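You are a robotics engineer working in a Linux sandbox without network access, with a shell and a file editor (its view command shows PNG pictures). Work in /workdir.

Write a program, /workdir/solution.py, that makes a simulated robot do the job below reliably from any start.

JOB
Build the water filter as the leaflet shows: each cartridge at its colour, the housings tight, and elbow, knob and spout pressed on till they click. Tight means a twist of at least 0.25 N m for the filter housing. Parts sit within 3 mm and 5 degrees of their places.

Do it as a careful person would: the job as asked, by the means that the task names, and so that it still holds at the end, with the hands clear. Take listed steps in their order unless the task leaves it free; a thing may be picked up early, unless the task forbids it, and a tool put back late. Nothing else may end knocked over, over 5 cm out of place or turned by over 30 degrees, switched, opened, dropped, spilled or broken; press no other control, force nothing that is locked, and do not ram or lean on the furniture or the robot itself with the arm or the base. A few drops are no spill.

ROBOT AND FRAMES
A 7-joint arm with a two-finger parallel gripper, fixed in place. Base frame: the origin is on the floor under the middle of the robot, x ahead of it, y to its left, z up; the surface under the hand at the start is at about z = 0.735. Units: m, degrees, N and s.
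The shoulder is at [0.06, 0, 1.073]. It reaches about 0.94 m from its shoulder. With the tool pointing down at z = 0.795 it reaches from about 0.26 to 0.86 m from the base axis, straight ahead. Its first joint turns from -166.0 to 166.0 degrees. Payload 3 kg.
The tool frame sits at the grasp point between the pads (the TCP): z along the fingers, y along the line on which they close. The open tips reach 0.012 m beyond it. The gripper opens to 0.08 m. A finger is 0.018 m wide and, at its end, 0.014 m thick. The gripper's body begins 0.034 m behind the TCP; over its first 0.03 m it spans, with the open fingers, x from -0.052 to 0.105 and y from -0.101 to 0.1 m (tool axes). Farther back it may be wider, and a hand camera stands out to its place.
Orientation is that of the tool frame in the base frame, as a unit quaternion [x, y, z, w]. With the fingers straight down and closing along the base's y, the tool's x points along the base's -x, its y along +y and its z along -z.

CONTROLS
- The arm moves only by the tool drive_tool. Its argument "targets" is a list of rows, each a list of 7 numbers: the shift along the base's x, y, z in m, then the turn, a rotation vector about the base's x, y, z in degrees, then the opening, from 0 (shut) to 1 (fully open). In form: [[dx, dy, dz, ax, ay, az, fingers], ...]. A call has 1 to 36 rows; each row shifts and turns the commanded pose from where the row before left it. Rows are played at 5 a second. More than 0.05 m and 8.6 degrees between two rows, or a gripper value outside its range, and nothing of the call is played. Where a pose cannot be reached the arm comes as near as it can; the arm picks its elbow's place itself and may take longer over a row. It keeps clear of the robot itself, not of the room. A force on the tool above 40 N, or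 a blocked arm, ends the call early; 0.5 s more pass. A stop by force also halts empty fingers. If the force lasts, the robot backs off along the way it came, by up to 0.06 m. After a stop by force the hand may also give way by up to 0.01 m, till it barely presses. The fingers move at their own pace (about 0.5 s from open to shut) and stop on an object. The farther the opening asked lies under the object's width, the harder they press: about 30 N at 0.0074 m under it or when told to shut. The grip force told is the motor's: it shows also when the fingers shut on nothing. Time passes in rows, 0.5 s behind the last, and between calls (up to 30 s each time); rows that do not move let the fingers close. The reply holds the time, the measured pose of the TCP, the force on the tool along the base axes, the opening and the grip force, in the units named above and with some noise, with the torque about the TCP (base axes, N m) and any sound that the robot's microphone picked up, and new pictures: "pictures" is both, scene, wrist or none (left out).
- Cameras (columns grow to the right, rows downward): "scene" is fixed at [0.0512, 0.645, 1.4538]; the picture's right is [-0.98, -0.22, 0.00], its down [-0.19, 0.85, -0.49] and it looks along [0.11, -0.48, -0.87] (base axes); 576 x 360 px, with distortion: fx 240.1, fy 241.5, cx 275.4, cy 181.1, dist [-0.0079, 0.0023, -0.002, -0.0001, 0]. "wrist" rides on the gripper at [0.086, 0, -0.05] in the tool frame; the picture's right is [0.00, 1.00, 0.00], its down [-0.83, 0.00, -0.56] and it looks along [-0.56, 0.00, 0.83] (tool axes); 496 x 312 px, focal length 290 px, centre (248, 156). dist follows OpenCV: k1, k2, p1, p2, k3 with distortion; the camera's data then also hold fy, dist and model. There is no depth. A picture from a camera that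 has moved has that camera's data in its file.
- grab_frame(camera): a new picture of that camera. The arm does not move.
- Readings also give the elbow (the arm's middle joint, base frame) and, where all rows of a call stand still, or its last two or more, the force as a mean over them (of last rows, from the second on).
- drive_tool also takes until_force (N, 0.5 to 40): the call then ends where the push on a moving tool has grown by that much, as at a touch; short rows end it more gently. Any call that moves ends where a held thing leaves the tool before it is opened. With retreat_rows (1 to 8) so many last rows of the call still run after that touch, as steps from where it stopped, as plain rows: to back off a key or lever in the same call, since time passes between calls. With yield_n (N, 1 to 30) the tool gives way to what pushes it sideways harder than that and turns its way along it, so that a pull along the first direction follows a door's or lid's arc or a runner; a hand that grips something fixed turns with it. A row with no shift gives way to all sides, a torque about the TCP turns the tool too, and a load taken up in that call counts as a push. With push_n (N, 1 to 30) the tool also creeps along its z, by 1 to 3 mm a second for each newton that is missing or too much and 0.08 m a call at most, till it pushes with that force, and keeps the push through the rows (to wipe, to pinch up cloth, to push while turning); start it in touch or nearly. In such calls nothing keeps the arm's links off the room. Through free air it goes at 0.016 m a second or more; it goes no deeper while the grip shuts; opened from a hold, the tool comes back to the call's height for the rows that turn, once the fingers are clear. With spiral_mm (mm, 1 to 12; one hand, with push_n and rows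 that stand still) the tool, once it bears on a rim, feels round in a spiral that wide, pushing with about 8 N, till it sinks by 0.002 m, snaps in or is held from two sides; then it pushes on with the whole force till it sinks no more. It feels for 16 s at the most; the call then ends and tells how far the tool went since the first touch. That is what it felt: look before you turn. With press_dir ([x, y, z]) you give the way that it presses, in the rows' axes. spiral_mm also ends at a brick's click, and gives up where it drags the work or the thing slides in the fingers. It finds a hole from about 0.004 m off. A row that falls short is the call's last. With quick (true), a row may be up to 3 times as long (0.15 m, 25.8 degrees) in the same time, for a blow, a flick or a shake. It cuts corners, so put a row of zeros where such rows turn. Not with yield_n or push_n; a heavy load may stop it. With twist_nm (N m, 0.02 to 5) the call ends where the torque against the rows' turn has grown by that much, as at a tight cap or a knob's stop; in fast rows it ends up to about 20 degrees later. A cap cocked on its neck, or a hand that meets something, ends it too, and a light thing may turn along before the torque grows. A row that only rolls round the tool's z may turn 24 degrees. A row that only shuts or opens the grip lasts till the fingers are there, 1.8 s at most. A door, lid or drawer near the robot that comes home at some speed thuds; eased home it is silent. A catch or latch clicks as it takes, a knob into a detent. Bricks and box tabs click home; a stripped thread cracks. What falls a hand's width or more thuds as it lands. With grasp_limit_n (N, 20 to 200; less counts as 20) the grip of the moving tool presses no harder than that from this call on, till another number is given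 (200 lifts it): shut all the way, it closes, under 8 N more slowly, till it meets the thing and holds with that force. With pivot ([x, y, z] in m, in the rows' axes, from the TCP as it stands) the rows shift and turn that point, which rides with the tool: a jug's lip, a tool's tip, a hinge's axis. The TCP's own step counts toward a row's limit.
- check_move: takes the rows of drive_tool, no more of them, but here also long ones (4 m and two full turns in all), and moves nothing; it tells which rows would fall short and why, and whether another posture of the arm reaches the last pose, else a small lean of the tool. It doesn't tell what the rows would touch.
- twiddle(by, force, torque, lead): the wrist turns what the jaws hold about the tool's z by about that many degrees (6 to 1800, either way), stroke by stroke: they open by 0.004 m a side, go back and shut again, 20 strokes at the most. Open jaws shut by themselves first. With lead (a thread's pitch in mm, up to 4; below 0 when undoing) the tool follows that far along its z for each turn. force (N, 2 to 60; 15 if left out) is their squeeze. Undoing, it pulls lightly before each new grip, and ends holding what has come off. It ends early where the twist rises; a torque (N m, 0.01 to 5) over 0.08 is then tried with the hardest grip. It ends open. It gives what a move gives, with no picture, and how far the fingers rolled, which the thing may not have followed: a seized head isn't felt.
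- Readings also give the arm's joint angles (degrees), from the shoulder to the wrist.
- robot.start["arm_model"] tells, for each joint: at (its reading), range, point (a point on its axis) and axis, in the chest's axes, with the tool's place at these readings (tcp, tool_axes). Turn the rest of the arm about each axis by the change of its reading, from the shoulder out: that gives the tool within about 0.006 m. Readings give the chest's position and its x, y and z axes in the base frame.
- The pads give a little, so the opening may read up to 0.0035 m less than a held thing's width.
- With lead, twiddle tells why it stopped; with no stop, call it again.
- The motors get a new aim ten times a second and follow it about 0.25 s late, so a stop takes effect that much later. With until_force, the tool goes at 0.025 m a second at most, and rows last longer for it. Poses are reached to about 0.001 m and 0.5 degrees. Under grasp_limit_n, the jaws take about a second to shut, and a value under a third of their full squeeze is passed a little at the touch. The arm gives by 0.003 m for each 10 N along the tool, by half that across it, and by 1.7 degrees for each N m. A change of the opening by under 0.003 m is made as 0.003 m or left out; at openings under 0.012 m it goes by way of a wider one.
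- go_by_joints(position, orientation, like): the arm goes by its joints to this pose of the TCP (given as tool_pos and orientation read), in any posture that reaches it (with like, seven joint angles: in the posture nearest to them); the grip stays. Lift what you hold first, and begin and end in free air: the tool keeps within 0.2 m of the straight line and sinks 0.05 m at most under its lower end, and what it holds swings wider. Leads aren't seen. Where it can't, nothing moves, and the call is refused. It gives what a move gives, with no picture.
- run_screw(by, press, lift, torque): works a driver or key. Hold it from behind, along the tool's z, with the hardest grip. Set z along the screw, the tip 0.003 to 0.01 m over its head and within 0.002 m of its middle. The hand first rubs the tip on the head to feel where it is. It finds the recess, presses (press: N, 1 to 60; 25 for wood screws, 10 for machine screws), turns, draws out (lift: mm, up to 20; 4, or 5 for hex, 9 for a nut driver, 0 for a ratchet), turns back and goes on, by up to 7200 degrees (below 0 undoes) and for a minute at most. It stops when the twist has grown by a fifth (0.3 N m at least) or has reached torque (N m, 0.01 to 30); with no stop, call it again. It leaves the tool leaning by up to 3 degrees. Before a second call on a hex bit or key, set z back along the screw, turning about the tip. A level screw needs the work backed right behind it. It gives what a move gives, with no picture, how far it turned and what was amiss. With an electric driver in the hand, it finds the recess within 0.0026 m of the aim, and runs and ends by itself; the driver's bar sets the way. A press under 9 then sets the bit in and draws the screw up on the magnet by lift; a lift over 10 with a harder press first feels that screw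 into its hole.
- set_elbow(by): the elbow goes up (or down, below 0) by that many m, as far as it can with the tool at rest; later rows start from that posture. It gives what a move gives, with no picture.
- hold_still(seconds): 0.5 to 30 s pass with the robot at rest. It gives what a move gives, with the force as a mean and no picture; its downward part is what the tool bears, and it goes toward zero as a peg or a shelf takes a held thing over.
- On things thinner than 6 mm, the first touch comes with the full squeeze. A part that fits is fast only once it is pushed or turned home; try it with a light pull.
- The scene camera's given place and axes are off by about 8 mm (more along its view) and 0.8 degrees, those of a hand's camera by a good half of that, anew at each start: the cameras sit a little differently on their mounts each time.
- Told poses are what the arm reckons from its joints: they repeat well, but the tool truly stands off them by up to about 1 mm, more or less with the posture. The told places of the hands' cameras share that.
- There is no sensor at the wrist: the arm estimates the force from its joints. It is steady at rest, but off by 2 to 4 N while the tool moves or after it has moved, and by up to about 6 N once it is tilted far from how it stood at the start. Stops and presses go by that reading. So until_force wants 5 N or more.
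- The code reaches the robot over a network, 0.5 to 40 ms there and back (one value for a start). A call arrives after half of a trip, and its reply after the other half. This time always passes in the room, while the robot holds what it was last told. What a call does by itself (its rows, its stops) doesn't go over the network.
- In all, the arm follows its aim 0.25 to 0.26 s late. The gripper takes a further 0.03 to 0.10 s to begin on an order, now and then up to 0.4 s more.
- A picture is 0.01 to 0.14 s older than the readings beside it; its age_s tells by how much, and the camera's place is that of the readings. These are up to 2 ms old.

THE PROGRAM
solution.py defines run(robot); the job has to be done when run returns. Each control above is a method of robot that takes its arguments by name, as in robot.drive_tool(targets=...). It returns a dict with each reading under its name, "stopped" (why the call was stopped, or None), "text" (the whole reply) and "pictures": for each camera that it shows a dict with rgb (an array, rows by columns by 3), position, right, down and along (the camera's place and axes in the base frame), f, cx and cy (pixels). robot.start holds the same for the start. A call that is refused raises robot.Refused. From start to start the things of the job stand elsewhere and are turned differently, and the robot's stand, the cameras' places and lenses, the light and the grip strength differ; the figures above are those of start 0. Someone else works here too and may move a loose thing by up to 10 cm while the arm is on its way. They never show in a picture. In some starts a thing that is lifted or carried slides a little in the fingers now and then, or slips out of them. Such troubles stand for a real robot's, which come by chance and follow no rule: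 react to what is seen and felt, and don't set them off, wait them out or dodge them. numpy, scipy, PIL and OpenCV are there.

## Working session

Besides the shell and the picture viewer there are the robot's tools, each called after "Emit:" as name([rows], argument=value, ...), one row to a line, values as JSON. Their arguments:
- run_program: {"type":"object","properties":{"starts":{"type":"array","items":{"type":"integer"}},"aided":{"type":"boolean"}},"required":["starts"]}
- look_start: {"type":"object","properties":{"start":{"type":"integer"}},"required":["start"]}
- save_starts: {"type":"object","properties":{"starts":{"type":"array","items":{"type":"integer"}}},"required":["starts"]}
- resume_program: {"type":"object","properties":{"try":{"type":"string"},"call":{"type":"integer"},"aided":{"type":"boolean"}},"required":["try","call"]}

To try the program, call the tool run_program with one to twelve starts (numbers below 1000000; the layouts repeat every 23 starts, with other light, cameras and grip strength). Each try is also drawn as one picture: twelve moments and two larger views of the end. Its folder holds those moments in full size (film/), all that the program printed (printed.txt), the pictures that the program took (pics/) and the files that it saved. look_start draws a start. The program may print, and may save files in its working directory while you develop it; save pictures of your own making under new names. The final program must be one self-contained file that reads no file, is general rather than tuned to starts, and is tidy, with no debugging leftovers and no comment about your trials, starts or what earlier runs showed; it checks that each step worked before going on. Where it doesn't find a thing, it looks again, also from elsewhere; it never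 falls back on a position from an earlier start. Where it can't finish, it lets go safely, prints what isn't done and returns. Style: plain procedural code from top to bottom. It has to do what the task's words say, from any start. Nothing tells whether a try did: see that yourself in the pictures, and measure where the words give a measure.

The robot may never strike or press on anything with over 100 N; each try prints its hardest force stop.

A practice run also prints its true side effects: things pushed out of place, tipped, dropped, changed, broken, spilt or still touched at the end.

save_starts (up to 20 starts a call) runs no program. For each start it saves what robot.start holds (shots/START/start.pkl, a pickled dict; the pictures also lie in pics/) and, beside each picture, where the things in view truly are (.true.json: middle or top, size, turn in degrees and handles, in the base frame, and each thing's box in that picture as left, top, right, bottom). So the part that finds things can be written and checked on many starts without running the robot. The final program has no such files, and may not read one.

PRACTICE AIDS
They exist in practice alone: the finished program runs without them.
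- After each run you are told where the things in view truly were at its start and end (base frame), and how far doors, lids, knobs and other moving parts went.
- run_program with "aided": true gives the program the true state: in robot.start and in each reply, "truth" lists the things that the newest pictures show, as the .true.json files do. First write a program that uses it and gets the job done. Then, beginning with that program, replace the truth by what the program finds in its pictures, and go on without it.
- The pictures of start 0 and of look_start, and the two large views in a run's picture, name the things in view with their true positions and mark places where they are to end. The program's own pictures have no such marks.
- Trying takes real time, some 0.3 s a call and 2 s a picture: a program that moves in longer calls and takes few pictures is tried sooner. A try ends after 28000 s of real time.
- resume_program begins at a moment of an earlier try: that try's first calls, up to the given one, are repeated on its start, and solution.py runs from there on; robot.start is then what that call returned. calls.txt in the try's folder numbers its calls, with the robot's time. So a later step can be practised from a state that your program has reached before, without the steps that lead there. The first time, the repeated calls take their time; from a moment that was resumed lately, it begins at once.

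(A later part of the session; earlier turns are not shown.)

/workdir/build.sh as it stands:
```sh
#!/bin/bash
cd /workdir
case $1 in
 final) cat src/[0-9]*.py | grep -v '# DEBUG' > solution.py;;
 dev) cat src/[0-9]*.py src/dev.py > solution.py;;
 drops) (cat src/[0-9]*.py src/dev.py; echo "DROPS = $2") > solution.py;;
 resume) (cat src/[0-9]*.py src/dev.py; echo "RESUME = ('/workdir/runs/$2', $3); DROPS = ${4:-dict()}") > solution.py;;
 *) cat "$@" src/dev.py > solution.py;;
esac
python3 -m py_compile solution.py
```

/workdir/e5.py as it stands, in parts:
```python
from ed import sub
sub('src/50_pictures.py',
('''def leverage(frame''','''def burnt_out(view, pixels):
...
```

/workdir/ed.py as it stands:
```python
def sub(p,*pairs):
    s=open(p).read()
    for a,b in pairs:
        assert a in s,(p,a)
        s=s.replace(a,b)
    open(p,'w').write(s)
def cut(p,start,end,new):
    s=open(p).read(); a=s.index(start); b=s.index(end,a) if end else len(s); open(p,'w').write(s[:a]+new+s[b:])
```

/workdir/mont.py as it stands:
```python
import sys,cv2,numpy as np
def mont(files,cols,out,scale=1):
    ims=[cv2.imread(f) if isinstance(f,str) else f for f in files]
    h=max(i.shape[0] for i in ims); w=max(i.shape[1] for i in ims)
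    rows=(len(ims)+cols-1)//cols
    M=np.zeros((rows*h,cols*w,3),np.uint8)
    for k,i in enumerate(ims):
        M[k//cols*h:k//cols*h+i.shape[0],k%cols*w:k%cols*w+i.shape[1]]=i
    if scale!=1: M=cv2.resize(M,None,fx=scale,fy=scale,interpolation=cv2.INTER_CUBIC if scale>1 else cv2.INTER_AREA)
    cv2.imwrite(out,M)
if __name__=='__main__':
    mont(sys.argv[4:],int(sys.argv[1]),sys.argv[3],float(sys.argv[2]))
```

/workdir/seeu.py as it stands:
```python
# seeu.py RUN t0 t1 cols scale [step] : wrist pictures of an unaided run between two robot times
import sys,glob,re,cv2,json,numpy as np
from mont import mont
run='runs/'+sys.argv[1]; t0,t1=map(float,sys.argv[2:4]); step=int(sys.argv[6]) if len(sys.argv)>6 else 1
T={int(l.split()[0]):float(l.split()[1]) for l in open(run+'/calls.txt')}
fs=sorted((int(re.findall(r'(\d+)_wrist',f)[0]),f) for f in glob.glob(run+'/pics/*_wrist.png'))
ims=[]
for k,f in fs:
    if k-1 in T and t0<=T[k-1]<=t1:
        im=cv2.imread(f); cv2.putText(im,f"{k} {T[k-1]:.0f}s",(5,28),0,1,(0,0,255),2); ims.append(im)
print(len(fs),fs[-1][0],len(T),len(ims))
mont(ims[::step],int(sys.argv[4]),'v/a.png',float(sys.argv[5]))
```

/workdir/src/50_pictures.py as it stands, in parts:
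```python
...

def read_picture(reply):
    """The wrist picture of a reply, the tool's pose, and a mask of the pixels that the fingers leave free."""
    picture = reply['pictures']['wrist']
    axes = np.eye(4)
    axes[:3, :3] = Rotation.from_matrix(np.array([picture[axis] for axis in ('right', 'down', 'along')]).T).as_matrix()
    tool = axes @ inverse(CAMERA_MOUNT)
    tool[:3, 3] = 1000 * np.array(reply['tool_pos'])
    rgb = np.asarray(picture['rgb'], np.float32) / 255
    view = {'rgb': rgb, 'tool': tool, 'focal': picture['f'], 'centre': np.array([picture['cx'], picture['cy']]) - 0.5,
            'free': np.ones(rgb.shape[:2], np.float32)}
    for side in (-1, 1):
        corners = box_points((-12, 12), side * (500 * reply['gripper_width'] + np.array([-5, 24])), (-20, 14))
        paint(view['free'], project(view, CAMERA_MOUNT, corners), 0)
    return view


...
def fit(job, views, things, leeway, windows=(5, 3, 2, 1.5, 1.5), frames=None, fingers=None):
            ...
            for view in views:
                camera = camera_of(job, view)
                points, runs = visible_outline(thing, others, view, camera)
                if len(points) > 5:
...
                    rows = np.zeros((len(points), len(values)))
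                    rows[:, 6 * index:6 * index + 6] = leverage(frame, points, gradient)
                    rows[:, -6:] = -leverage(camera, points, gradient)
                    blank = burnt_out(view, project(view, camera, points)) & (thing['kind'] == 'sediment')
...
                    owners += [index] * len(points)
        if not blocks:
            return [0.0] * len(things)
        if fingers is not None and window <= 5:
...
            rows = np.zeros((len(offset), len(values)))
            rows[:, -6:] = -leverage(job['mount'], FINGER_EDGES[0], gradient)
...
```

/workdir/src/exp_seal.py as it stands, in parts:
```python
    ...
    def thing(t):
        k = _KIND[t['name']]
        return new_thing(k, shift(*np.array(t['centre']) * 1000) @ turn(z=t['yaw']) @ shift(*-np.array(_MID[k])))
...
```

View /workdir/v/a.png

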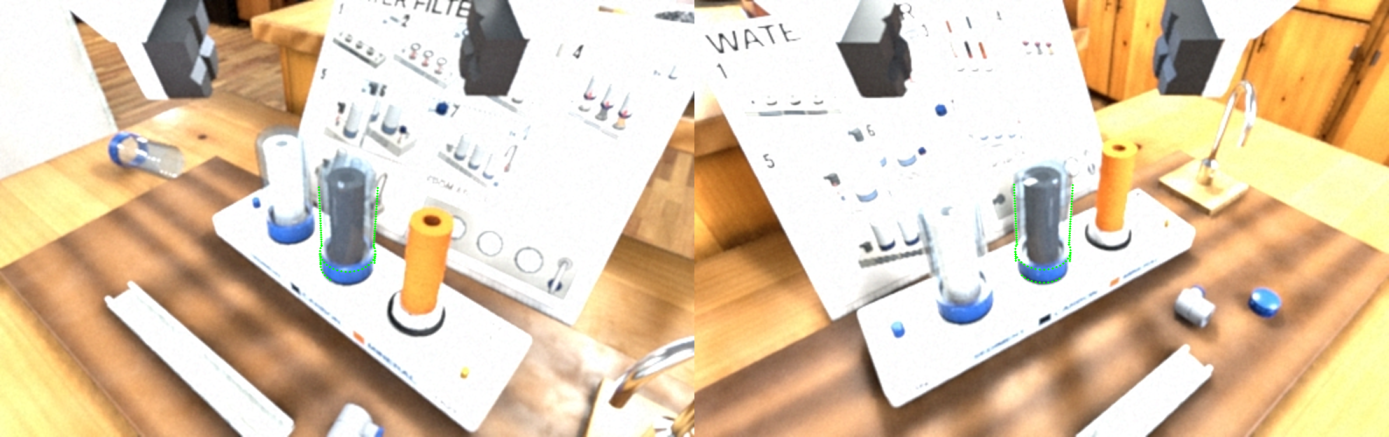

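```bash
cd /workdir && cat > e6.py <<'EOF'
from ed import sub
sub('src/50_pictures.py',
("& (thing['kind'] == 'sediment')","& (thing['kind'] in PALE)"),
("\n\n\ndef read_picture","\nPALE = ('sediment', 'housing')\n\n\ndef read_picture"))
EOF
PYTHONPATH=. python e6.py; ./build.sh final; python lint.py; awk 'length>120' solution.py; diff final_v3.py solution.py; export OMP_NUM_THREADS=1; time python t51.py $(python -c "
r=open('v/runs.txt').read().split(); print(*r[:3],*r[3:-1:5])")
```

```text
unused top ['run']
run unused set() undefined {'trouble'} shadows set()
[]
474a475
> PALE = ('sediment', 'housing')
593,594c594,598
< def find_edges(view, camera, points, runs, window):
<     """Offset in pixels from each model edge to the picture's edge near it, its weight, and its gradient in space."""
---
> def find_edges(view, camera, points, runs, window, glare):
>     """Offset in pixels from each model edge to the picture's edge near it, its weight, and its gradient in space.
> 
>     In glare, what is burnt out to white spills a little over its true edge.
>     """
605a610,611
>     behind, ahead = [sample(view['rgb'], pixels + (offsets[best, None] + step) * normals).min(1) for step in (-2, 2)]
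>     spill = (glare - 1) * (ramp(ahead, 0.93, 0.98) - ramp(behind, 0.93, 0.98))
608c614,619
<     return crest @ offsets / crest.sum(1), np.clip((strength - 0.025) / 0.08, 0, 1), gradient @ camera[:3, :3].T
---
>     return crest @ offsets / crest.sum(1) + spill, ramp(strength, 0.025, 0.105), gradient @ camera[:3, :3].T
> 
> 
> def burnt_out(view, pixels):
>     """Which of the pixels lie amid pure white."""
>     return sample(view['rgb'], pixels[:, None] + 2.5 * SPINS[::8, :2, 0]).min((1, 2)) > 0.94
626c637
<     Returns for each thing the share of its visible outline that has found an edge.
---
>     Returns for each thing the share of its visible outline that has found an edge; white on white counts for little.
642c653
<                     offset, weight, gradient = find_edges(view, camera, points, runs, window)
---
>                     offset, weight, gradient = find_edges(view, camera, points, runs, window, job['glare'])
646c657,658
<                     blocks.append(np.c_[rows, offset, weight])
---
>                     blank = burnt_out(view, project(view, camera, points)) & (thing['kind'] in PALE)
>                     blocks.append(np.c_[rows, offset, weight, np.where(blank, 0.1, 1)])
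651c663
<             offset, weight, gradient = find_edges(fingers, job['mount'], *FINGER_EDGES, window)
---
>             offset, weight, gradient = find_edges(fingers, job['mount'], *FINGER_EDGES, window, job['glare'])
654c666
<             blocks.append(np.c_[rows, offset, 4 * weight])
---
>             blocks.append(np.c_[rows, offset, 4 * weight, 0 * weight])
657c669
<         rows, offset, weight = table[:, :-2], table[:, -2], table[:, -1]
---
>         rows, (offset, weight, due) = table[:, :-3], table[:, -3:].T
668c680
<     return [found[np.array(owners) == index].sum() / max(owners.count(index), 20) for index in range(len(things))]
---
>     return [found[own].sum() / max(due[own].sum(), 20) for own in np.arange(len(things))[:, None] == owners]
677a690,695
> def balanced(job, rgb):
>     """Red, green and blue without the camera's cast; red that is burnt out is guessed from the other two."""
>     red, green, blue = np.moveaxis(rgb * job['balance'] + np.float32(0.03), -1, 0)
>     return np.where(rgb[..., 0] > 0.97, np.maximum(red, green * np.sqrt(green / blue)), red), green, blue
> 
> 
679c697
<     """Takes the colour of white and the warmth of the wood from the pictures."""
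---
>     """Takes from the pictures the colour of white, the warmth of the wood, and how far they are overexposed."""
684,685c702,704
<     pixels = pixels * job['balance'] + 0.03
<     warmth = np.log(pixels[:, 0] / pixels[:, 2])
---
>     job['glare'] = float(np.clip(np.percentile(pixels.mean(1), 20) / 0.36, 1, 1.8))
>     red, _, blue = balanced(job, pixels)
>     warmth = np.log(red / blue)
692,693c711,714
<         red, green, blue = cv2.split(cv2.GaussianBlur(view['rgb'], (0, 0), 0.7) * job['balance'] + np.float32(0.03))
<         warmth, light = np.log(red / blue) / job['warmth'], (red + green + blue) / 3
---
>         rgb = cv2.GaussianBlur(view['rgb'], (0, 0), 0.7)
>         red, green, blue = balanced(job, rgb)
>         warmth, light = np.log(red / blue) / job['warmth'], (red + green + blue) / (3 * job['glare'])
>         burnt = ramp(rgb[..., :2].min(2), 0.92, 0.97)
705c726
<             'pine': wood * ramp(yellow, 0.45, 0.53), 'walnut': wood * ramp(yellow, 0.53, 0.45),
---
>             'pine': np.maximum(wood * ramp(yellow, 0.45, 0.53), burnt), 'walnut': wood * ramp(yellow, 0.53, 0.45),
1168a1190
>     enough = GOOD_SCORE / np.sqrt(job['glare'])
1173c1195
<         if seen['score'] > GOOD_SCORE * (0.55 if sweep == 4 else 0.6 if kind in ('spout', 'base') else 1):
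---
>         if seen['score'] > enough * (0.55 if sweep == 4 else 0.6 if kind in ('spout', 'base') else 1):
1190c1212
<             support['pose'] = moved['pose'] if moved['score'] > GOOD_SCORE else support['pose']
---
>             support['pose'] = moved['pose'] if moved['score'] > enough else support['pose']
1723a1746,1747
>         if threaded(job):
>             let_go(job)
1855c1879
<         if lost_hold(job) or rise(job, 4 if threaded(job) else 25, until_force=15):
---
>         if not job['held'] or lost_hold(job) or rise(job, 4 if threaded(job) else 25, until_force=15):
1969a1994,1997
> def over_seat(job, part, task):
>     return np.hypot(*(carry(inverse(job['base']['pose']), middle_of(part))[:2] - task[1:])) < 19
> 
> 
1971,1973c1999,2002
<     """The first of the tasks for a part's kind, unless the part already stands over the seat of another."""
<     place = carry(inverse(job['base']['pose']), middle_of(part))[:2]
<     return min((task for task in tasks if task[0] == part['kind']), key=lambda task: np.hypot(*(place - task[1:])) > 19)
---
>     """The task for a part: that whose seat it already stands over, or else the first whose seat is free."""
>     others = [other for other in things_but(job, part) if other['kind'] == part['kind']]
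>     return min((task for task in tasks if task[0] == part['kind']),
>                key=lambda task: (not over_seat(job, part, task), any(over_seat(job, other, task) for other in others)))
041_start122 1.0 bas0 boa30 sta53 res37 sea71 sea70 sea71 hou48 hou44 hou43 car49 min45 sed48 kno49 elb46 spo26
041_start115 1.0 bas0 boa34 sta44 res44 sea66 sea66 sea62 hou36 hou41 hou39 car47 min46 sed43 kno51 elb39 spo30
046_start133 1.0 bas0 boa31 sta57 res41 sea79 sea76 sea74 hou46 hou45 hou44 car51 min47 sed51 kno51 elb56 spo30
034_start6 1.0 bas0 boa30 sta55 res43 sea73 sea73 sea74 hou46 hou40 hou43 car49 min45 sed45 kno50 elb40 spo34
041_start119 1.0 bas0 boa42 sta51 res43 sea80 sea76 sea69 hou45 hou39 hou41 car50 min44 sed42 kno52 elb46 spo30
035_start23 1.0 bas0 boa38 sta55 res41 sea76 sea74 sea76 hou42 hou47 hou38 car51 min50 sed46 kno50 elb44 spo35
038_start56 1.0 bas0 boa41 sta51 res53 sea70 sea67 sea63 hou44 hou43 hou42 car59 min39 sed53 kno52 elb52 spo35
038_start46 1.0 bas0 boa41 sta42 res47 sea76 sea74 sea71 hou40 hou46 hou33 car54 min48 sed44 kno49 elb43 spo32
039_start68 1.0 bas0 boa40 sta54 res45 sea80 sea78 sea77 hou48 hou48 hou45 car52 min47 sed42 kno49 elb46 spo36
039_start63 1.0 bas0 boa45 sta52 res47 sea79 sea75 sea79 hou43 hou44 hou44 car53 min48 sed45 kno49 elb45 spo36
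035_start26 1.0 bas0 boa33 sta48 res49 sea76 sea75 sea75 hou51 hou48 hou39 car49 min47 sed47 kno48 elb45 spo31
041_start120 1.0 bas0 boa39 sta48 res51 sea72 sea69 sea69 hou44 hou38 hou39 car37 min37 sed46 kno51 elb50 spo30
041_start113 1.0 bas0 boa45 sta49 res55 sea68 sea67 sea69 hou48 hou49 hou41 car52 min44 sed48 kno49 elb41 spo31
041_start112 1.0 bas0 boa32 sta60 res50 sea76 sea79 sea82 hou42 hou36 hou40 car46 min46 sed48 kno49 elb59 spo34
038_start59 1.0 bas0 boa41 sta49 res51 sea78 sea76 sea76 hou41 hou40 hou42 car50 min41 sed53 kno50 elb43 spo36
039_start66 1.0 bas0 boa32 sta56 res57 sea72 sea72 sea73 hou43 hou39 hou38 car48 min47 sed44 kno51 elb53 spo28
035_start34 1.0 bas0 boa44 sta54 res47 sea76 sea78 sea76 hou46 hou45 hou48 car52 min48 sed46 kno49 elb41 spo35
real	3m23.679s
user	6m24.766s
sys	0m0.786s
```

```bash
cd /workdir && ./build.sh final && cp solution.py final_v4.py && grep -c "DEBUG\|SPY" solution.py
```

```text
0
```

Emit:
run_program(starts=[223,224,225,226,227,228,229,230,231,232,233,234])

```text
start 223: the program ran to its end; ended at 1700 s after 717 calls; force stops 0; side effects: none; picture: runs/056_start223/film.png
truly, at the start (base frame, m): filter base middle [0.686, 0.46, 0.783], turned -45.0 degrees; housing seal middle [0.479, 0.476, 0.762], turned -45.0 degrees; sediment cartridge middle [0.929, 0.111, 0.751], turned 44.0 degrees; housing seal middle [0.541, 0.414, 0.762], turned -45.0 degrees; carbon cartridge middle [0.699, 0.128, 0.784], turned 31.0 degrees; housing seal middle [0.603, 0.351, 0.762], turned -45.0 degrees; mineral cartridge middle [0.808, 0.03, 0.784], turned 141.0 degrees; filter housing middle [0.523, 0.673, 0.774], turned 91.0 degrees; filter housing middle [0.456, 0.581, 0.808], turned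 -45.0 degrees; filter housing middle [0.34, 0.54, 0.773], turned -123.0 degrees; spout middle [0.876, 0.273, 0.845], turned -85.0 degrees; tap knob middle [0.7, 0.247, 0.756], turned -45.0 degrees; inlet elbow middle [0.693, 0.316, 0.76], turned 76.0 degrees
truly, at the end (base frame, m): filter base middle [0.686, 0.459, 0.783], turned -45.0 degrees; sediment cartridge middle [0.623, 0.523, 0.848], turned -105.0 degrees; carbon cartridge middle [0.687, 0.459, 0.848], turned 174.0 degrees; mineral cartridge middle [0.75, 0.396, 0.848], turned 94.0 degrees; filter housing middle [0.75, 0.395, 0.848], turned 83.0 degrees; filter housing middle [0.623, 0.523, 0.848], turned -59.0 degrees; filter housing middle [0.686, 0.459, 0.848], turned 61.0 degrees; spout middle [0.792, 0.343, 0.867], turned -45.0 degrees; tap knob middle [0.778, 0.329, 0.791], turned -98.0 degrees; inlet elbow middle [0.572, 0.574, 0.797], turned -45.0 degrees
The water filter is built.

start 224: the program ran to its end; ended at 2395 s after 954 calls; force stops 0; side effects: none; picture: runs/056_start224/film.png
truly, at the start (base frame, m): filter base middle [0.615, 0.53, 0.783], turned -45.0 degrees; housing seal middle [0.408, 0.547, 0.762], turned -45.0 degrees; sediment cartridge middle [0.87, 0.209, 0.784], turned 143.0 degrees; housing seal middle [0.47, 0.484, 0.762], turned -45.0 degrees; carbon cartridge middle [0.727, 0.277, 0.796], turned -16.0 degrees; housing seal middle [0.532, 0.422, 0.762], turned -45.0 degrees; mineral cartridge middle [0.752, 0.113, 0.784], turned -13.0 degrees; filter housing middle [0.442, 0.786, 0.774], turned -120.0 degrees; filter housing middle [0.385, 0.651, 0.808], turned -45.0 degrees; filter housing middle [0.31, 0.596, 0.774],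 turned -134.0 degrees; spout middle [0.806, 0.343, 0.845], turned -85.0 degrees; tap knob middle [0.66, 0.326, 0.756], turned 72.0 degrees; inlet elbow middle [0.594, 0.361, 0.763], turned -135.0 degrees; seal rest middle [0.47, 0.484, 0.753], turned -45.0 degrees; walnut pastry board middle [0.587, 0.502, 0.741], turned -45.0 degrees
truly, at the end (base frame, m): filter base middle [0.616, 0.53, 0.783], turned -45.0 degrees; housing seal middle [0.679, 0.466, 0.784], turned -72.0 degrees; sediment cartridge middle [0.553, 0.594, 0.848], turned -150.0 degrees; housing seal middle [0.552, 0.594, 0.784], turned -34.0 degrees; carbon cartridge middle [0.616, 0.53, 0.848], turned 13.0 degrees; housing seal middle [0.616, 0.53, 0.784], turned -43.0 degrees; mineral cartridge middle [0.679, 0.467, 0.848], turned 18.0 degrees; filter housing middle [0.616, 0.53, 0.848], turned 75.0 degrees; filter housing middle [0.552, 0.594, 0.848], turned -62.0 degrees; filter housing middle [0.68, 0.467, 0.848], turned -117.0 degrees; spout middle [0.722, 0.414, 0.867], turned -45.0 degrees; tap knob middle [0.708, 0.4, 0.791], turned 67.0 degrees; inlet elbow middle [0.501, 0.645, 0.797], turned -46.0 degrees; seal rest middle [0.467, 0.487, 0.753], turned -45.0 degrees; walnut pastry board middle [0.587, 0.502, 0.741], turned -45.0 degrees
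Slipped out of the fingers: sediment
The water filter is built.

start 225: the program ran to its end; ended at 1634 s after 672 calls; force stops 0; side effects: none; picture: runs/056_start225/film.png
truly, at the start (base frame, m): filter base middle [0.629, 0.465, 0.783], turned 121.0 degrees; housing seal middle [0.408, 0.476, 0.762], turned -45.0 degrees; sediment cartridge middle [0.784, 0.159, 0.796], turned 12.0 degrees; housing seal middle [0.47, 0.414, 0.762], turned -45.0 degrees; carbon cartridge middle [0.611, 0.141, 0.784], turned -61.0 degrees; housing seal middle [0.533, 0.351, 0.762], turned -45.0 degrees; mineral cartridge middle [0.716, 0.035, 0.784], turned 93.0 degrees; filter housing middle [0.3, 0.734, 0.762], turned -115.0 degrees; filter housing middle [0.385, 0.58, 0.808], turned -45.0 degrees; filter housing middle [0.297, 0.539, 0.774], turned 15.0 degrees; spout middle [0.806, 0.272, 0.845], turned -85.0 degrees; tap knob middle [0.629, 0.247, 0.756], turned -45.0 degrees; inlet elbow middle [0.603, 0.301, 0.76], turned 50.0 degrees; seal rest middle [0.47, 0.414, 0.753], turned -45.0 degrees
truly, at the end (base frame, m): filter base middle [0.629, 0.465, 0.783], turned 120.0 degrees; housing seal middle [0.584, 0.542, 0.784], turned -96.0 degrees; sediment cartridge middle [0.675, 0.387, 0.848], turned -1.0 degrees; housing seal middle [0.629, 0.464, 0.784], turned -69.0 degrees; carbon cartridge middle [0.629, 0.464, 0.848], turned 10.0 degrees; housing seal middle [0.675, 0.387, 0.784], turned -37.0 degrees; mineral cartridge middle [0.584, 0.542, 0.848], turned 134.0 degrees; filter housing middle [0.583, 0.542, 0.848], turned -148.0 degrees; filter housing middle [0.674, 0.387, 0.848], turned -86.0 degrees; filter housing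 middle [0.629, 0.465, 0.848], turned 8.0 degrees; spout middle [0.556, 0.604, 0.867], turned 120.0 degrees; tap knob middle [0.573, 0.614, 0.791], turned 172.0 degrees; inlet elbow middle [0.711, 0.325, 0.797], turned 120.0 degrees; seal rest middle [0.472, 0.413, 0.753], turned -45.0 degrees
The water filter is built.

start 226: the program ran to its end; ended at 805 s after 377 calls; force stops 0; side effects: none; picture: runs/056_start226/film.png
truly, at the start (base frame, m): filter base middle [0.721, 0.424, 0.783], turned -45.0 degrees; housing seal middle [0.514, 0.44, 0.762], turned -45.0 degrees; sediment cartridge middle [0.955, 0.115, 0.784], turned 109.0 degrees; housing seal middle [0.576, 0.378, 0.762], turned -45.0 degrees; carbon cartridge middle [0.829, 0.177, 0.796], turned 115.0 degrees; housing seal middle [0.639, 0.316, 0.762], turned -45.0 degrees; mineral cartridge middle [0.815, -0.049, 0.752], turned -44.0 degrees; filter housing middle [0.451, 0.728, 0.768], turned 135.0 degrees; filter housing middle [0.52, 0.553, 0.774], turned 20.0 degrees; filter housing middle [0.382, 0.495, 0.774], turned -135.0 degrees; spout middle [0.912, 0.237, 0.845], turned -85.0 degrees; tap knob middle [0.735, 0.212, 0.756], turned -45.0 degrees; inlet elbow middle [0.701, 0.255, 0.763], turned -135.0 degrees
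truly, at the end (base frame, m): filter base middle [0.732, 0.423, 0.783], turned -46.0 degrees; housing seal middle [0.794, 0.358, 0.784], turned -10.0 degrees; sediment cartridge middle [0.669, 0.488, 0.848], turned -25.0 degrees; housing seal middle [0.669, 0.487, 0.784], turned -32.0 degrees; carbon cartridge middle [0.731, 0.423, 0.848], turned 131.0 degrees; housing seal middle [0.732, 0.423, 0.784], turned -27.0 degrees; mineral cartridge middle [0.97, -0.131, 0.752], turned 136.0 degrees; filter housing middle [0.451, 0.728, 0.768], turned 135.0 degrees; filter housing middle [0.521, 0.553, 0.775], turned 24.0 degrees; filter housing middle [0.383, 0.495, 0.774], turned -135.0 degrees; spout middle [0.909, 0.237, 0.844], turned -86.0 degrees; tap knob middle [0.736, 0.212, 0.756], turned -45.0 degrees; inlet elbow middle [0.701, 0.255, 0.763], turned -135.0 degrees
Slipped out of the fingers: seal
Slipped out of the fingers: mineral
Not done: mineral, housing, housing, housing, elbow, knob, spout

start 227: the program ran to its end; ended at 1607 s after 691 calls; force stops 0; side effects: none; picture: runs/056_start227/film.png
truly, at the start (base frame, m): filter base middle [0.685, 0.373, 0.783], turned -46.0 degrees; housing seal middle [0.478, 0.392, 0.762], turned -46.0 degrees; sediment cartridge middle [0.944, 0.057, 0.784], turned 106.0 degrees; housing seal middle [0.539, 0.329, 0.762], turned -46.0 degrees; carbon cartridge middle [0.719, 0.053, 0.796], turned 66.0 degrees; housing seal middle [0.601, 0.266, 0.762], turned -46.0 degrees; mineral cartridge middle [0.804, 0.073, 0.796], turned -88.0 degrees; filter housing middle [0.464, 0.624, 0.773], turned 162.0 degrees; filter housing middle [0.501, 0.543, 0.774], turned -29.0 degrees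; filter housing middle [0.347, 0.481, 0.774], turned 107.0 degrees; spout middle [0.873, 0.185, 0.845], turned -86.0 degrees; tap knob middle [0.708, 0.155, 0.756], turned -11.0 degrees; inlet elbow middle [0.676, 0.235, 0.76], turned 5.0 degrees; seal rest middle [0.539, 0.329, 0.753], turned -46.0 degrees
truly, at the end (base frame, m): filter base middle [0.686, 0.374, 0.783], turned -46.0 degrees; housing seal middle [0.749, 0.31, 0.784], turned -51.0 degrees; sediment cartridge middle [0.623, 0.438, 0.848], turned 30.0 degrees; housing seal middle [0.623, 0.438, 0.784], turned -55.0 degrees; carbon cartridge middle [0.686, 0.373, 0.848], turned 90.0 degrees; housing seal middle [0.686, 0.375, 0.784], turned -53.0 degrees; mineral cartridge middle [0.749, 0.31, 0.848], turned -80.0 degrees; filter housing middle [0.749, 0.31, 0.848], turned 20.0 degrees; filter housing middle [0.686, 0.374, 0.848], turned -130.0 degrees; filter housing middle [0.623, 0.438, 0.848], turned -62.0 degrees; spout middle [0.791, 0.256, 0.867], turned -45.0 degrees; tap knob middle [0.776, 0.243, 0.791], turned -46.0 degrees; inlet elbow middle [0.572, 0.49, 0.797], turned -46.0 degrees; seal rest middle [0.539, 0.33, 0.753], turned -45.0 degrees
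Slipped out of the fingers: sediment
The water filter is built.

start 228: the program ran to its end; ended at 1622 s after 679 calls; force stops 0; side effects: none; picture: runs/056_start228/film.png
truly, at the start (base frame, m): filter base middle [0.651, 0.424, 0.783], turned -45.0 degrees; housing seal middle [0.443, 0.441, 0.762], turned -45.0 degrees; sediment cartridge middle [0.856, 0.075, 0.784], turned -84.0 degrees; housing seal middle [0.506, 0.378, 0.762], turned -45.0 degrees; carbon cartridge middle [0.693, 0.102, 0.796], turned -24.0 degrees; housing seal middle [0.568, 0.316, 0.762], turned -45.0 degrees; mineral cartridge middle [0.72, 0.025, 0.784], turned -138.0 degrees; filter housing middle [0.348, 0.68, 0.762], turned 32.0 degrees; filter housing middle [0.415, 0.582, 0.774], turned 41.0 degrees; filter housing middle [0.289, 0.515, 0.773], turned -135.0 degrees; spout middle [0.841, 0.237, 0.845], turned -85.0 degrees; tap knob middle [0.665, 0.212, 0.756], turned -45.0 degrees; inlet elbow middle [0.63, 0.255, 0.763], turned -135.0 degrees
truly, at the end (base frame, m): filter base middle [0.649, 0.424, 0.783], turned -45.0 degrees; sediment cartridge middle [0.586, 0.487, 0.848], turned 2.0 degrees; housing seal middle [0.586, 0.487, 0.784], turned -46.0 degrees; carbon cartridge middle [0.65, 0.423, 0.848], turned 7.0 degrees; mineral cartridge middle [0.713, 0.36, 0.848], turned 35.0 degrees; filter housing middle [0.713, 0.36, 0.848], turned -172.0 degrees; filter housing middle [0.586, 0.487, 0.848], turned 1.0 degrees; filter housing middle [0.649, 0.424, 0.848], turned -128.0 degrees; spout middle [0.756, 0.308, 0.867], turned -45.0 degrees; tap knob middle [0.742, 0.294, 0.791], turned -81.0 degrees; inlet elbow middle [0.534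, 0.538, 0.797], turned -45.0 degrees
Slipped out of the fingers: mineral
The water filter is built.

start 229: the program ran to its end; ended at 1668 s after 696 calls; force stops 0; side effects: none; picture: runs/056_start229/film.png
truly, at the start (base frame, m): filter base middle [0.617, 0.447, 0.783], turned -56.0 degrees; housing seal middle [0.408, 0.476, 0.762], turned -45.0 degrees; sediment cartridge middle [0.859, 0.082, 0.752], turned -142.0 degrees; housing seal middle [0.47, 0.414, 0.762], turned -45.0 degrees; carbon cartridge middle [0.628, 0.123, 0.784], turned -73.0 degrees; housing seal middle [0.533, 0.351, 0.762], turned -45.0 degrees; mineral cartridge middle [0.793, 0.063, 0.784], turned 18.0 degrees; filter housing middle [0.414, 0.696, 0.774], turned 13.0 degrees; filter housing middle [0.429, 0.6, 0.774], turned 53.0 degrees; filter housing middle [0.28, 0.527, 0.773], turned -135.0 degrees; spout middle [0.806, 0.272, 0.845], turned -85.0 degrees; tap knob middle [0.644, 0.226, 0.756], turned -53.0 degrees; inlet elbow middle [0.594, 0.29, 0.763], turned -135.0 degrees; seal rest middle [0.47, 0.414, 0.753], turned -45.0 degrees; walnut pastry board middle [0.587, 0.431, 0.741], turned -45.0 degrees
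truly, at the end (base frame, m): filter base middle [0.618, 0.447, 0.783], turned -56.0 degrees; housing seal middle [0.669, 0.372, 0.784], turned -77.0 degrees; sediment cartridge middle [0.568, 0.522, 0.848], turned -122.0 degrees; housing seal middle [0.569, 0.522, 0.784], turned -55.0 degrees; carbon cartridge middle [0.618, 0.447, 0.848], turned -48.0 degrees; housing seal middle [0.619, 0.448, 0.784], turned -57.0 degrees; mineral cartridge middle [0.667, 0.372, 0.848], turned 48.0 degrees; filter housing middle [0.668, 0.372, 0.848], turned 95.0 degrees; filter housing middle [0.618, 0.447, 0.848], turned 42.0 degrees; filter housing middle [0.568, 0.522, 0.848], turned 10.0 degrees; spout middle [0.699, 0.313, 0.867], turned -57.0 degrees; tap knob middle [0.682, 0.302, 0.791], turned -116.0 degrees; inlet elbow middle [0.528, 0.583, 0.797], turned -58.0 degrees; seal rest middle [0.476, 0.41, 0.753], turned -45.0 degrees; walnut pastry board middle [0.588, 0.431, 0.741], turned -45.0 degrees
Slipped out of the fingers: sediment
The water filter is built.

start 230: the program ran to its end; ended at 1763 s after 792 calls; force stops 1, the hardest at 41 N; side effects: none; picture: runs/056_start230/film.png
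truly, at the start (base frame, m): filter base middle [0.651, 0.495, 0.783], turned -45.0 degrees; housing seal middle [0.443, 0.511, 0.762], turned -45.0 degrees; sediment cartridge middle [0.898, 0.206, 0.784], turned -104.0 degrees; housing seal middle [0.506, 0.449, 0.762], turned -45.0 degrees; carbon cartridge middle [0.741, 0.231, 0.796], turned 53.0 degrees; housing seal middle [0.568, 0.387, 0.762], turned -45.0 degrees; mineral cartridge middle [0.697, 0.049, 0.751], turned 136.0 degrees; filter housing middle [0.479, 0.777, 0.774], turned 58.0 degrees; filter housing middle [0.421, 0.616, 0.808], turned -45.0 degrees; filter housing middle [0.343, 0.657, 0.774], turned -146.0 degrees; spout middle [0.841, 0.308, 0.845], turned -85.0 degrees; tap knob middle [0.694, 0.3, 0.756], turned 148.0 degrees; inlet elbow middle [0.63, 0.326, 0.763], turned -135.0 degrees
truly, at the end (base frame, m): filter base middle [0.651, 0.494, 0.783], turned -45.0 degrees; housing seal middle [0.714, 0.429, 0.784], turned -75.0 degrees; sediment cartridge middle [0.587, 0.557, 0.848], turned -50.0 degrees; housing seal middle [0.587, 0.556, 0.784], turned -36.0 degrees; carbon cartridge middle [0.651, 0.493, 0.848], turned 74.0 degrees; housing seal middle [0.651, 0.493, 0.784], turned -45.0 degrees; mineral cartridge middle [0.715, 0.43, 0.848], turned -53.0 degrees; filter housing middle [0.714, 0.43, 0.848], turned 68.0 degrees; filter housing middle [0.587, 0.557, 0.848], turned -62.0 degrees; filter housing middle [0.651, 0.494, 0.848], turned 60.0 degrees; spout middle [0.757, 0.378, 0.867], turned -45.0 degrees; tap knob middle [0.743, 0.364, 0.791], turned 136.0 degrees; inlet elbow middle [0.536, 0.609, 0.797], turned -46.0 degrees
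The water filter is built.

start 231: the program ran to its end; ended at 1712 s after 726 calls; force stops 0; side effects: none; picture: runs/056_start231/film.png
truly, at the start (base frame, m): filter base middle [0.65, 0.488, 0.783], turned -46.0 degrees; housing seal middle [0.443, 0.506, 0.762], turned -46.0 degrees; sediment cartridge middle [0.88, 0.15, 0.784], turned 24.0 degrees; housing seal middle [0.505, 0.444, 0.762], turned -46.0 degrees; carbon cartridge middle [0.714, 0.206, 0.796], turned -151.0 degrees; housing seal middle [0.566, 0.381, 0.762], turned -46.0 degrees; mineral cartridge middle [0.744, 0.155, 0.796], turned 4.0 degrees; filter housing middle [0.506, 0.749, 0.774], turned -124.0 degrees; filter housing middle [0.477, 0.65, 0.774], turned 25.0 degrees; filter housing middle [0.319, 0.612, 0.808], turned -46.0 degrees; spout middle [0.839, 0.299, 0.845], turned -86.0 degrees; tap knob middle [0.691, 0.287, 0.756], turned 172.0 degrees; inlet elbow middle [0.641, 0.322, 0.76], turned 135.0 degrees
truly, at the end (base frame, m): filter base middle [0.65, 0.488, 0.783], turned -46.0 degrees; sediment cartridge middle [0.587, 0.552, 0.848], turned 130.0 degrees; carbon cartridge middle [0.65, 0.488, 0.848], turned -135.0 degrees; mineral cartridge middle [0.713, 0.423, 0.848], turned 40.0 degrees; filter housing middle [0.713, 0.424, 0.848], turned 75.0 degrees; filter housing middle [0.65, 0.488, 0.848], turned 61.0 degrees; filter housing middle [0.587, 0.552, 0.848], turned -76.0 degrees; spout middle [0.755, 0.371, 0.867], turned -46.0 degrees; tap knob middle [0.741, 0.357, 0.791], turned 167.0 degrees; inlet elbow middle [0.536, 0.604, 0.797], turned -46.0 degrees
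The water filter is built.

start 232: the program ran to its end; ended at 1490 s after 635 calls; force stops 0; side effects: none; picture: runs/056_start232/film.png
truly, at the start (base frame, m): filter base middle [0.651, 0.495, 0.783], turned -45.0 degrees; housing seal middle [0.443, 0.511, 0.762], turned -45.0 degrees; sediment cartridge middle [0.843, 0.134, 0.784], turned -116.0 degrees; housing seal middle [0.506, 0.449, 0.762], turned -45.0 degrees; carbon cartridge middle [0.73, 0.205, 0.796], turned -114.0 degrees; housing seal middle [0.568, 0.387, 0.762], turned -45.0 degrees; mineral cartridge middle [0.68, 0.109, 0.784], turned -41.0 degrees; filter housing middle [0.421, 0.616, 0.808], turned -45.0 degrees; filter housing middle [0.321, 0.566, 0.774], turned -28.0 degrees; spout middle [0.841, 0.308, 0.845], turned -85.0 degrees; tap knob middle [0.665, 0.283, 0.756], turned -45.0 degrees; inlet elbow middle [0.63, 0.326, 0.763], turned -135.0 degrees; seal rest middle [0.506, 0.449, 0.753], turned -45.0 degrees; walnut pastry board middle [0.622, 0.467, 0.741], turned -45.0 degrees
truly, at the end (base frame, m): filter base middle [0.651, 0.495, 0.783], turned -45.0 degrees; housing seal middle [0.715, 0.431, 0.784], turned -153.0 degrees; sediment cartridge middle [0.588, 0.558, 0.848], turned -84.0 degrees; housing seal middle [0.588, 0.558, 0.784], turned -39.0 degrees; carbon cartridge middle [0.651, 0.495, 0.848], turned -90.0 degrees; housing seal middle [0.652, 0.495, 0.784], turned -40.0 degrees; mineral cartridge middle [0.715, 0.431, 0.848], turned 104.0 degrees; filter housing middle [0.714, 0.431, 0.848], turned 76.0 degrees; filter housing middle [0.587, 0.558, 0.848], turned -66.0 degrees; filter housing middle [0.651, 0.495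, 0.848], turned 67.0 degrees; spout middle [0.757, 0.379, 0.867], turned -45.0 degrees; tap knob middle [0.743, 0.365, 0.791], turned -49.0 degrees; inlet elbow middle [0.536, 0.61, 0.797], turned -46.0 degrees; seal rest middle [0.507, 0.448, 0.753], turned -45.0 degrees; walnut pastry board middle [0.623, 0.467, 0.741], turned -45.0 degrees
The water filter is built.

start 233: the program ran to its end; ended at 1741 s after 732 calls; force stops 0; side effects: none; picture: runs/056_start233/film.png
truly, at the start (base frame, m): filter base middle [0.701, -0.117, 0.783], turned -91.0 degrees; housing seal middle [0.57, 0.044, 0.762], turned -91.0 degrees; sediment cartridge middle [0.634, -0.526, 0.784], turned 36.0 degrees; housing seal middle [0.568, -0.044, 0.762], turned -91.0 degrees; carbon cartridge middle [0.544, -0.366, 0.796], turned 71.0 degrees; housing seal middle [0.566, -0.132, 0.762], turned -91.0 degrees; mineral cartridge middle [0.535, -0.417, 0.796], turned 94.0 degrees; filter housing middle [0.782, 0.199, 0.774], turned 145.0 degrees; filter housing middle [0.698, 0.153, 0.774], turned 169.0 degrees; filter housing middle [0.548, 0.18, 0.774], turned -53.0 degrees; spout middle [0.698, -0.384, 0.845], turned -131.0 degrees; tap knob middle [0.587, -0.269, 0.756], turned 5.0 degrees; inlet elbow middle [0.564, -0.219, 0.763], turned 179.0 degrees; seal rest middle [0.568, -0.044, 0.753], turned -91.0 degrees; walnut pastry board middle [0.661, -0.116, 0.741], turned -91.0 degrees
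truly, at the end (base frame, m): filter base middle [0.701, -0.117, 0.783], turned -91.0 degrees; housing seal middle [0.698, -0.208, 0.784], turned -129.0 degrees; sediment cartridge middle [0.703, -0.028, 0.848], turned 75.0 degrees; housing seal middle [0.703, -0.028, 0.784], turned -106.0 degrees; carbon cartridge middle [0.701, -0.117, 0.848], turned 101.0 degrees; housing seal middle [0.701, -0.117, 0.784], turned -106.0 degrees; mineral cartridge middle [0.699, -0.207, 0.848], turned 132.0 degrees; filter housing middle [0.703, -0.027, 0.848], turned -98.0 degrees; filter housing middle [0.699, -0.207, 0.848], turned -127.0 degrees; filter housing middle [0.701, -0.117, 0.848], turned -54.0 degrees; spout middle [0.69, -0.274, 0.867], turned -91.0 degrees; tap knob middle [0.67, -0.274, 0.791], turned -49.0 degrees; inlet elbow middle [0.705, 0.045, 0.797], turned -92.0 degrees; seal rest middle [0.567, -0.042, 0.753], turned -91.0 degrees; walnut pastry board middle [0.661, -0.116, 0.741], turned -91.0 degrees
Slipped out of the fingers: housing
Slipped out of the fingers: housing
The water filter is built.

start 234: the program ran to its end; ended at 1520 s after 652 calls; force stops 0; side effects: none; picture: runs/056_start234/film.png
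truly, at the start (base frame, m): filter base middle [0.686, 0.389, 0.783], turned -45.0 degrees; housing seal middle [0.479, 0.405, 0.762], turned -45.0 degrees; sediment cartridge middle [0.924, 0.078, 0.784], turned -165.0 degrees; housing seal middle [0.541, 0.343, 0.762], turned -45.0 degrees; carbon cartridge middle [0.76, 0.124, 0.796], turned 52.0 degrees; housing seal middle [0.603, 0.281, 0.762], turned -45.0 degrees; mineral cartridge middle [0.848, 0.046, 0.796], turned -167.0 degrees; filter housing middle [0.503, 0.658, 0.774], turned 14.0 degrees; filter housing middle [0.436, 0.487, 0.774], turned 150.0 degrees; filter housing middle [0.321, 0.515, 0.773], turned -132.0 degrees; spout middle [0.876, 0.202, 0.845], turned -85.0 degrees; tap knob middle [0.7, 0.177, 0.756], turned -45.0 degrees; inlet elbow middle [0.665, 0.22, 0.763], turned -135.0 degrees; seal rest middle [0.541, 0.343, 0.753], turned -45.0 degrees
truly, at the end (base frame, m): filter base middle [0.685, 0.389, 0.783], turned -45.0 degrees; sediment cartridge middle [0.621, 0.453, 0.848], turned -88.0 degrees; housing seal middle [0.621, 0.453, 0.784], turned -56.0 degrees; carbon cartridge middle [0.685, 0.389, 0.848], turned 68.0 degrees; housing seal middle [0.686, 0.389, 0.784], turned -43.0 degrees; mineral cartridge middle [0.749, 0.326, 0.848], turned -166.0 degrees; filter housing middle [0.749, 0.325, 0.848], turned -158.0 degrees; filter housing middle [0.622, 0.452, 0.848], turned 9.0 degrees; filter housing middle [0.685, 0.389, 0.848], turned 8.0 degrees; spout middle [0.791, 0.273, 0.867], turned -45.0 degrees; tap knob middle [0.778, 0.259, 0.791], turned -49.0 degrees; inlet elbow middle [0.57, 0.504, 0.797], turned -46.0 degrees; seal rest middle [0.542, 0.342, 0.753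], turned -45.0 degrees
The water filter is built.
```

```bash
cd /workdir; tail -5 runs/056_start226/calls.txt; python seeu.py 056_start226 560 810 6 0.48
```

```text
373 787.3 s drive_tool
374 794.6 s drive_tool
375 795.3 s drive_tool
376 797.0 s drive_tool
377 804.6 s drive_tool
129 421 377 32
```

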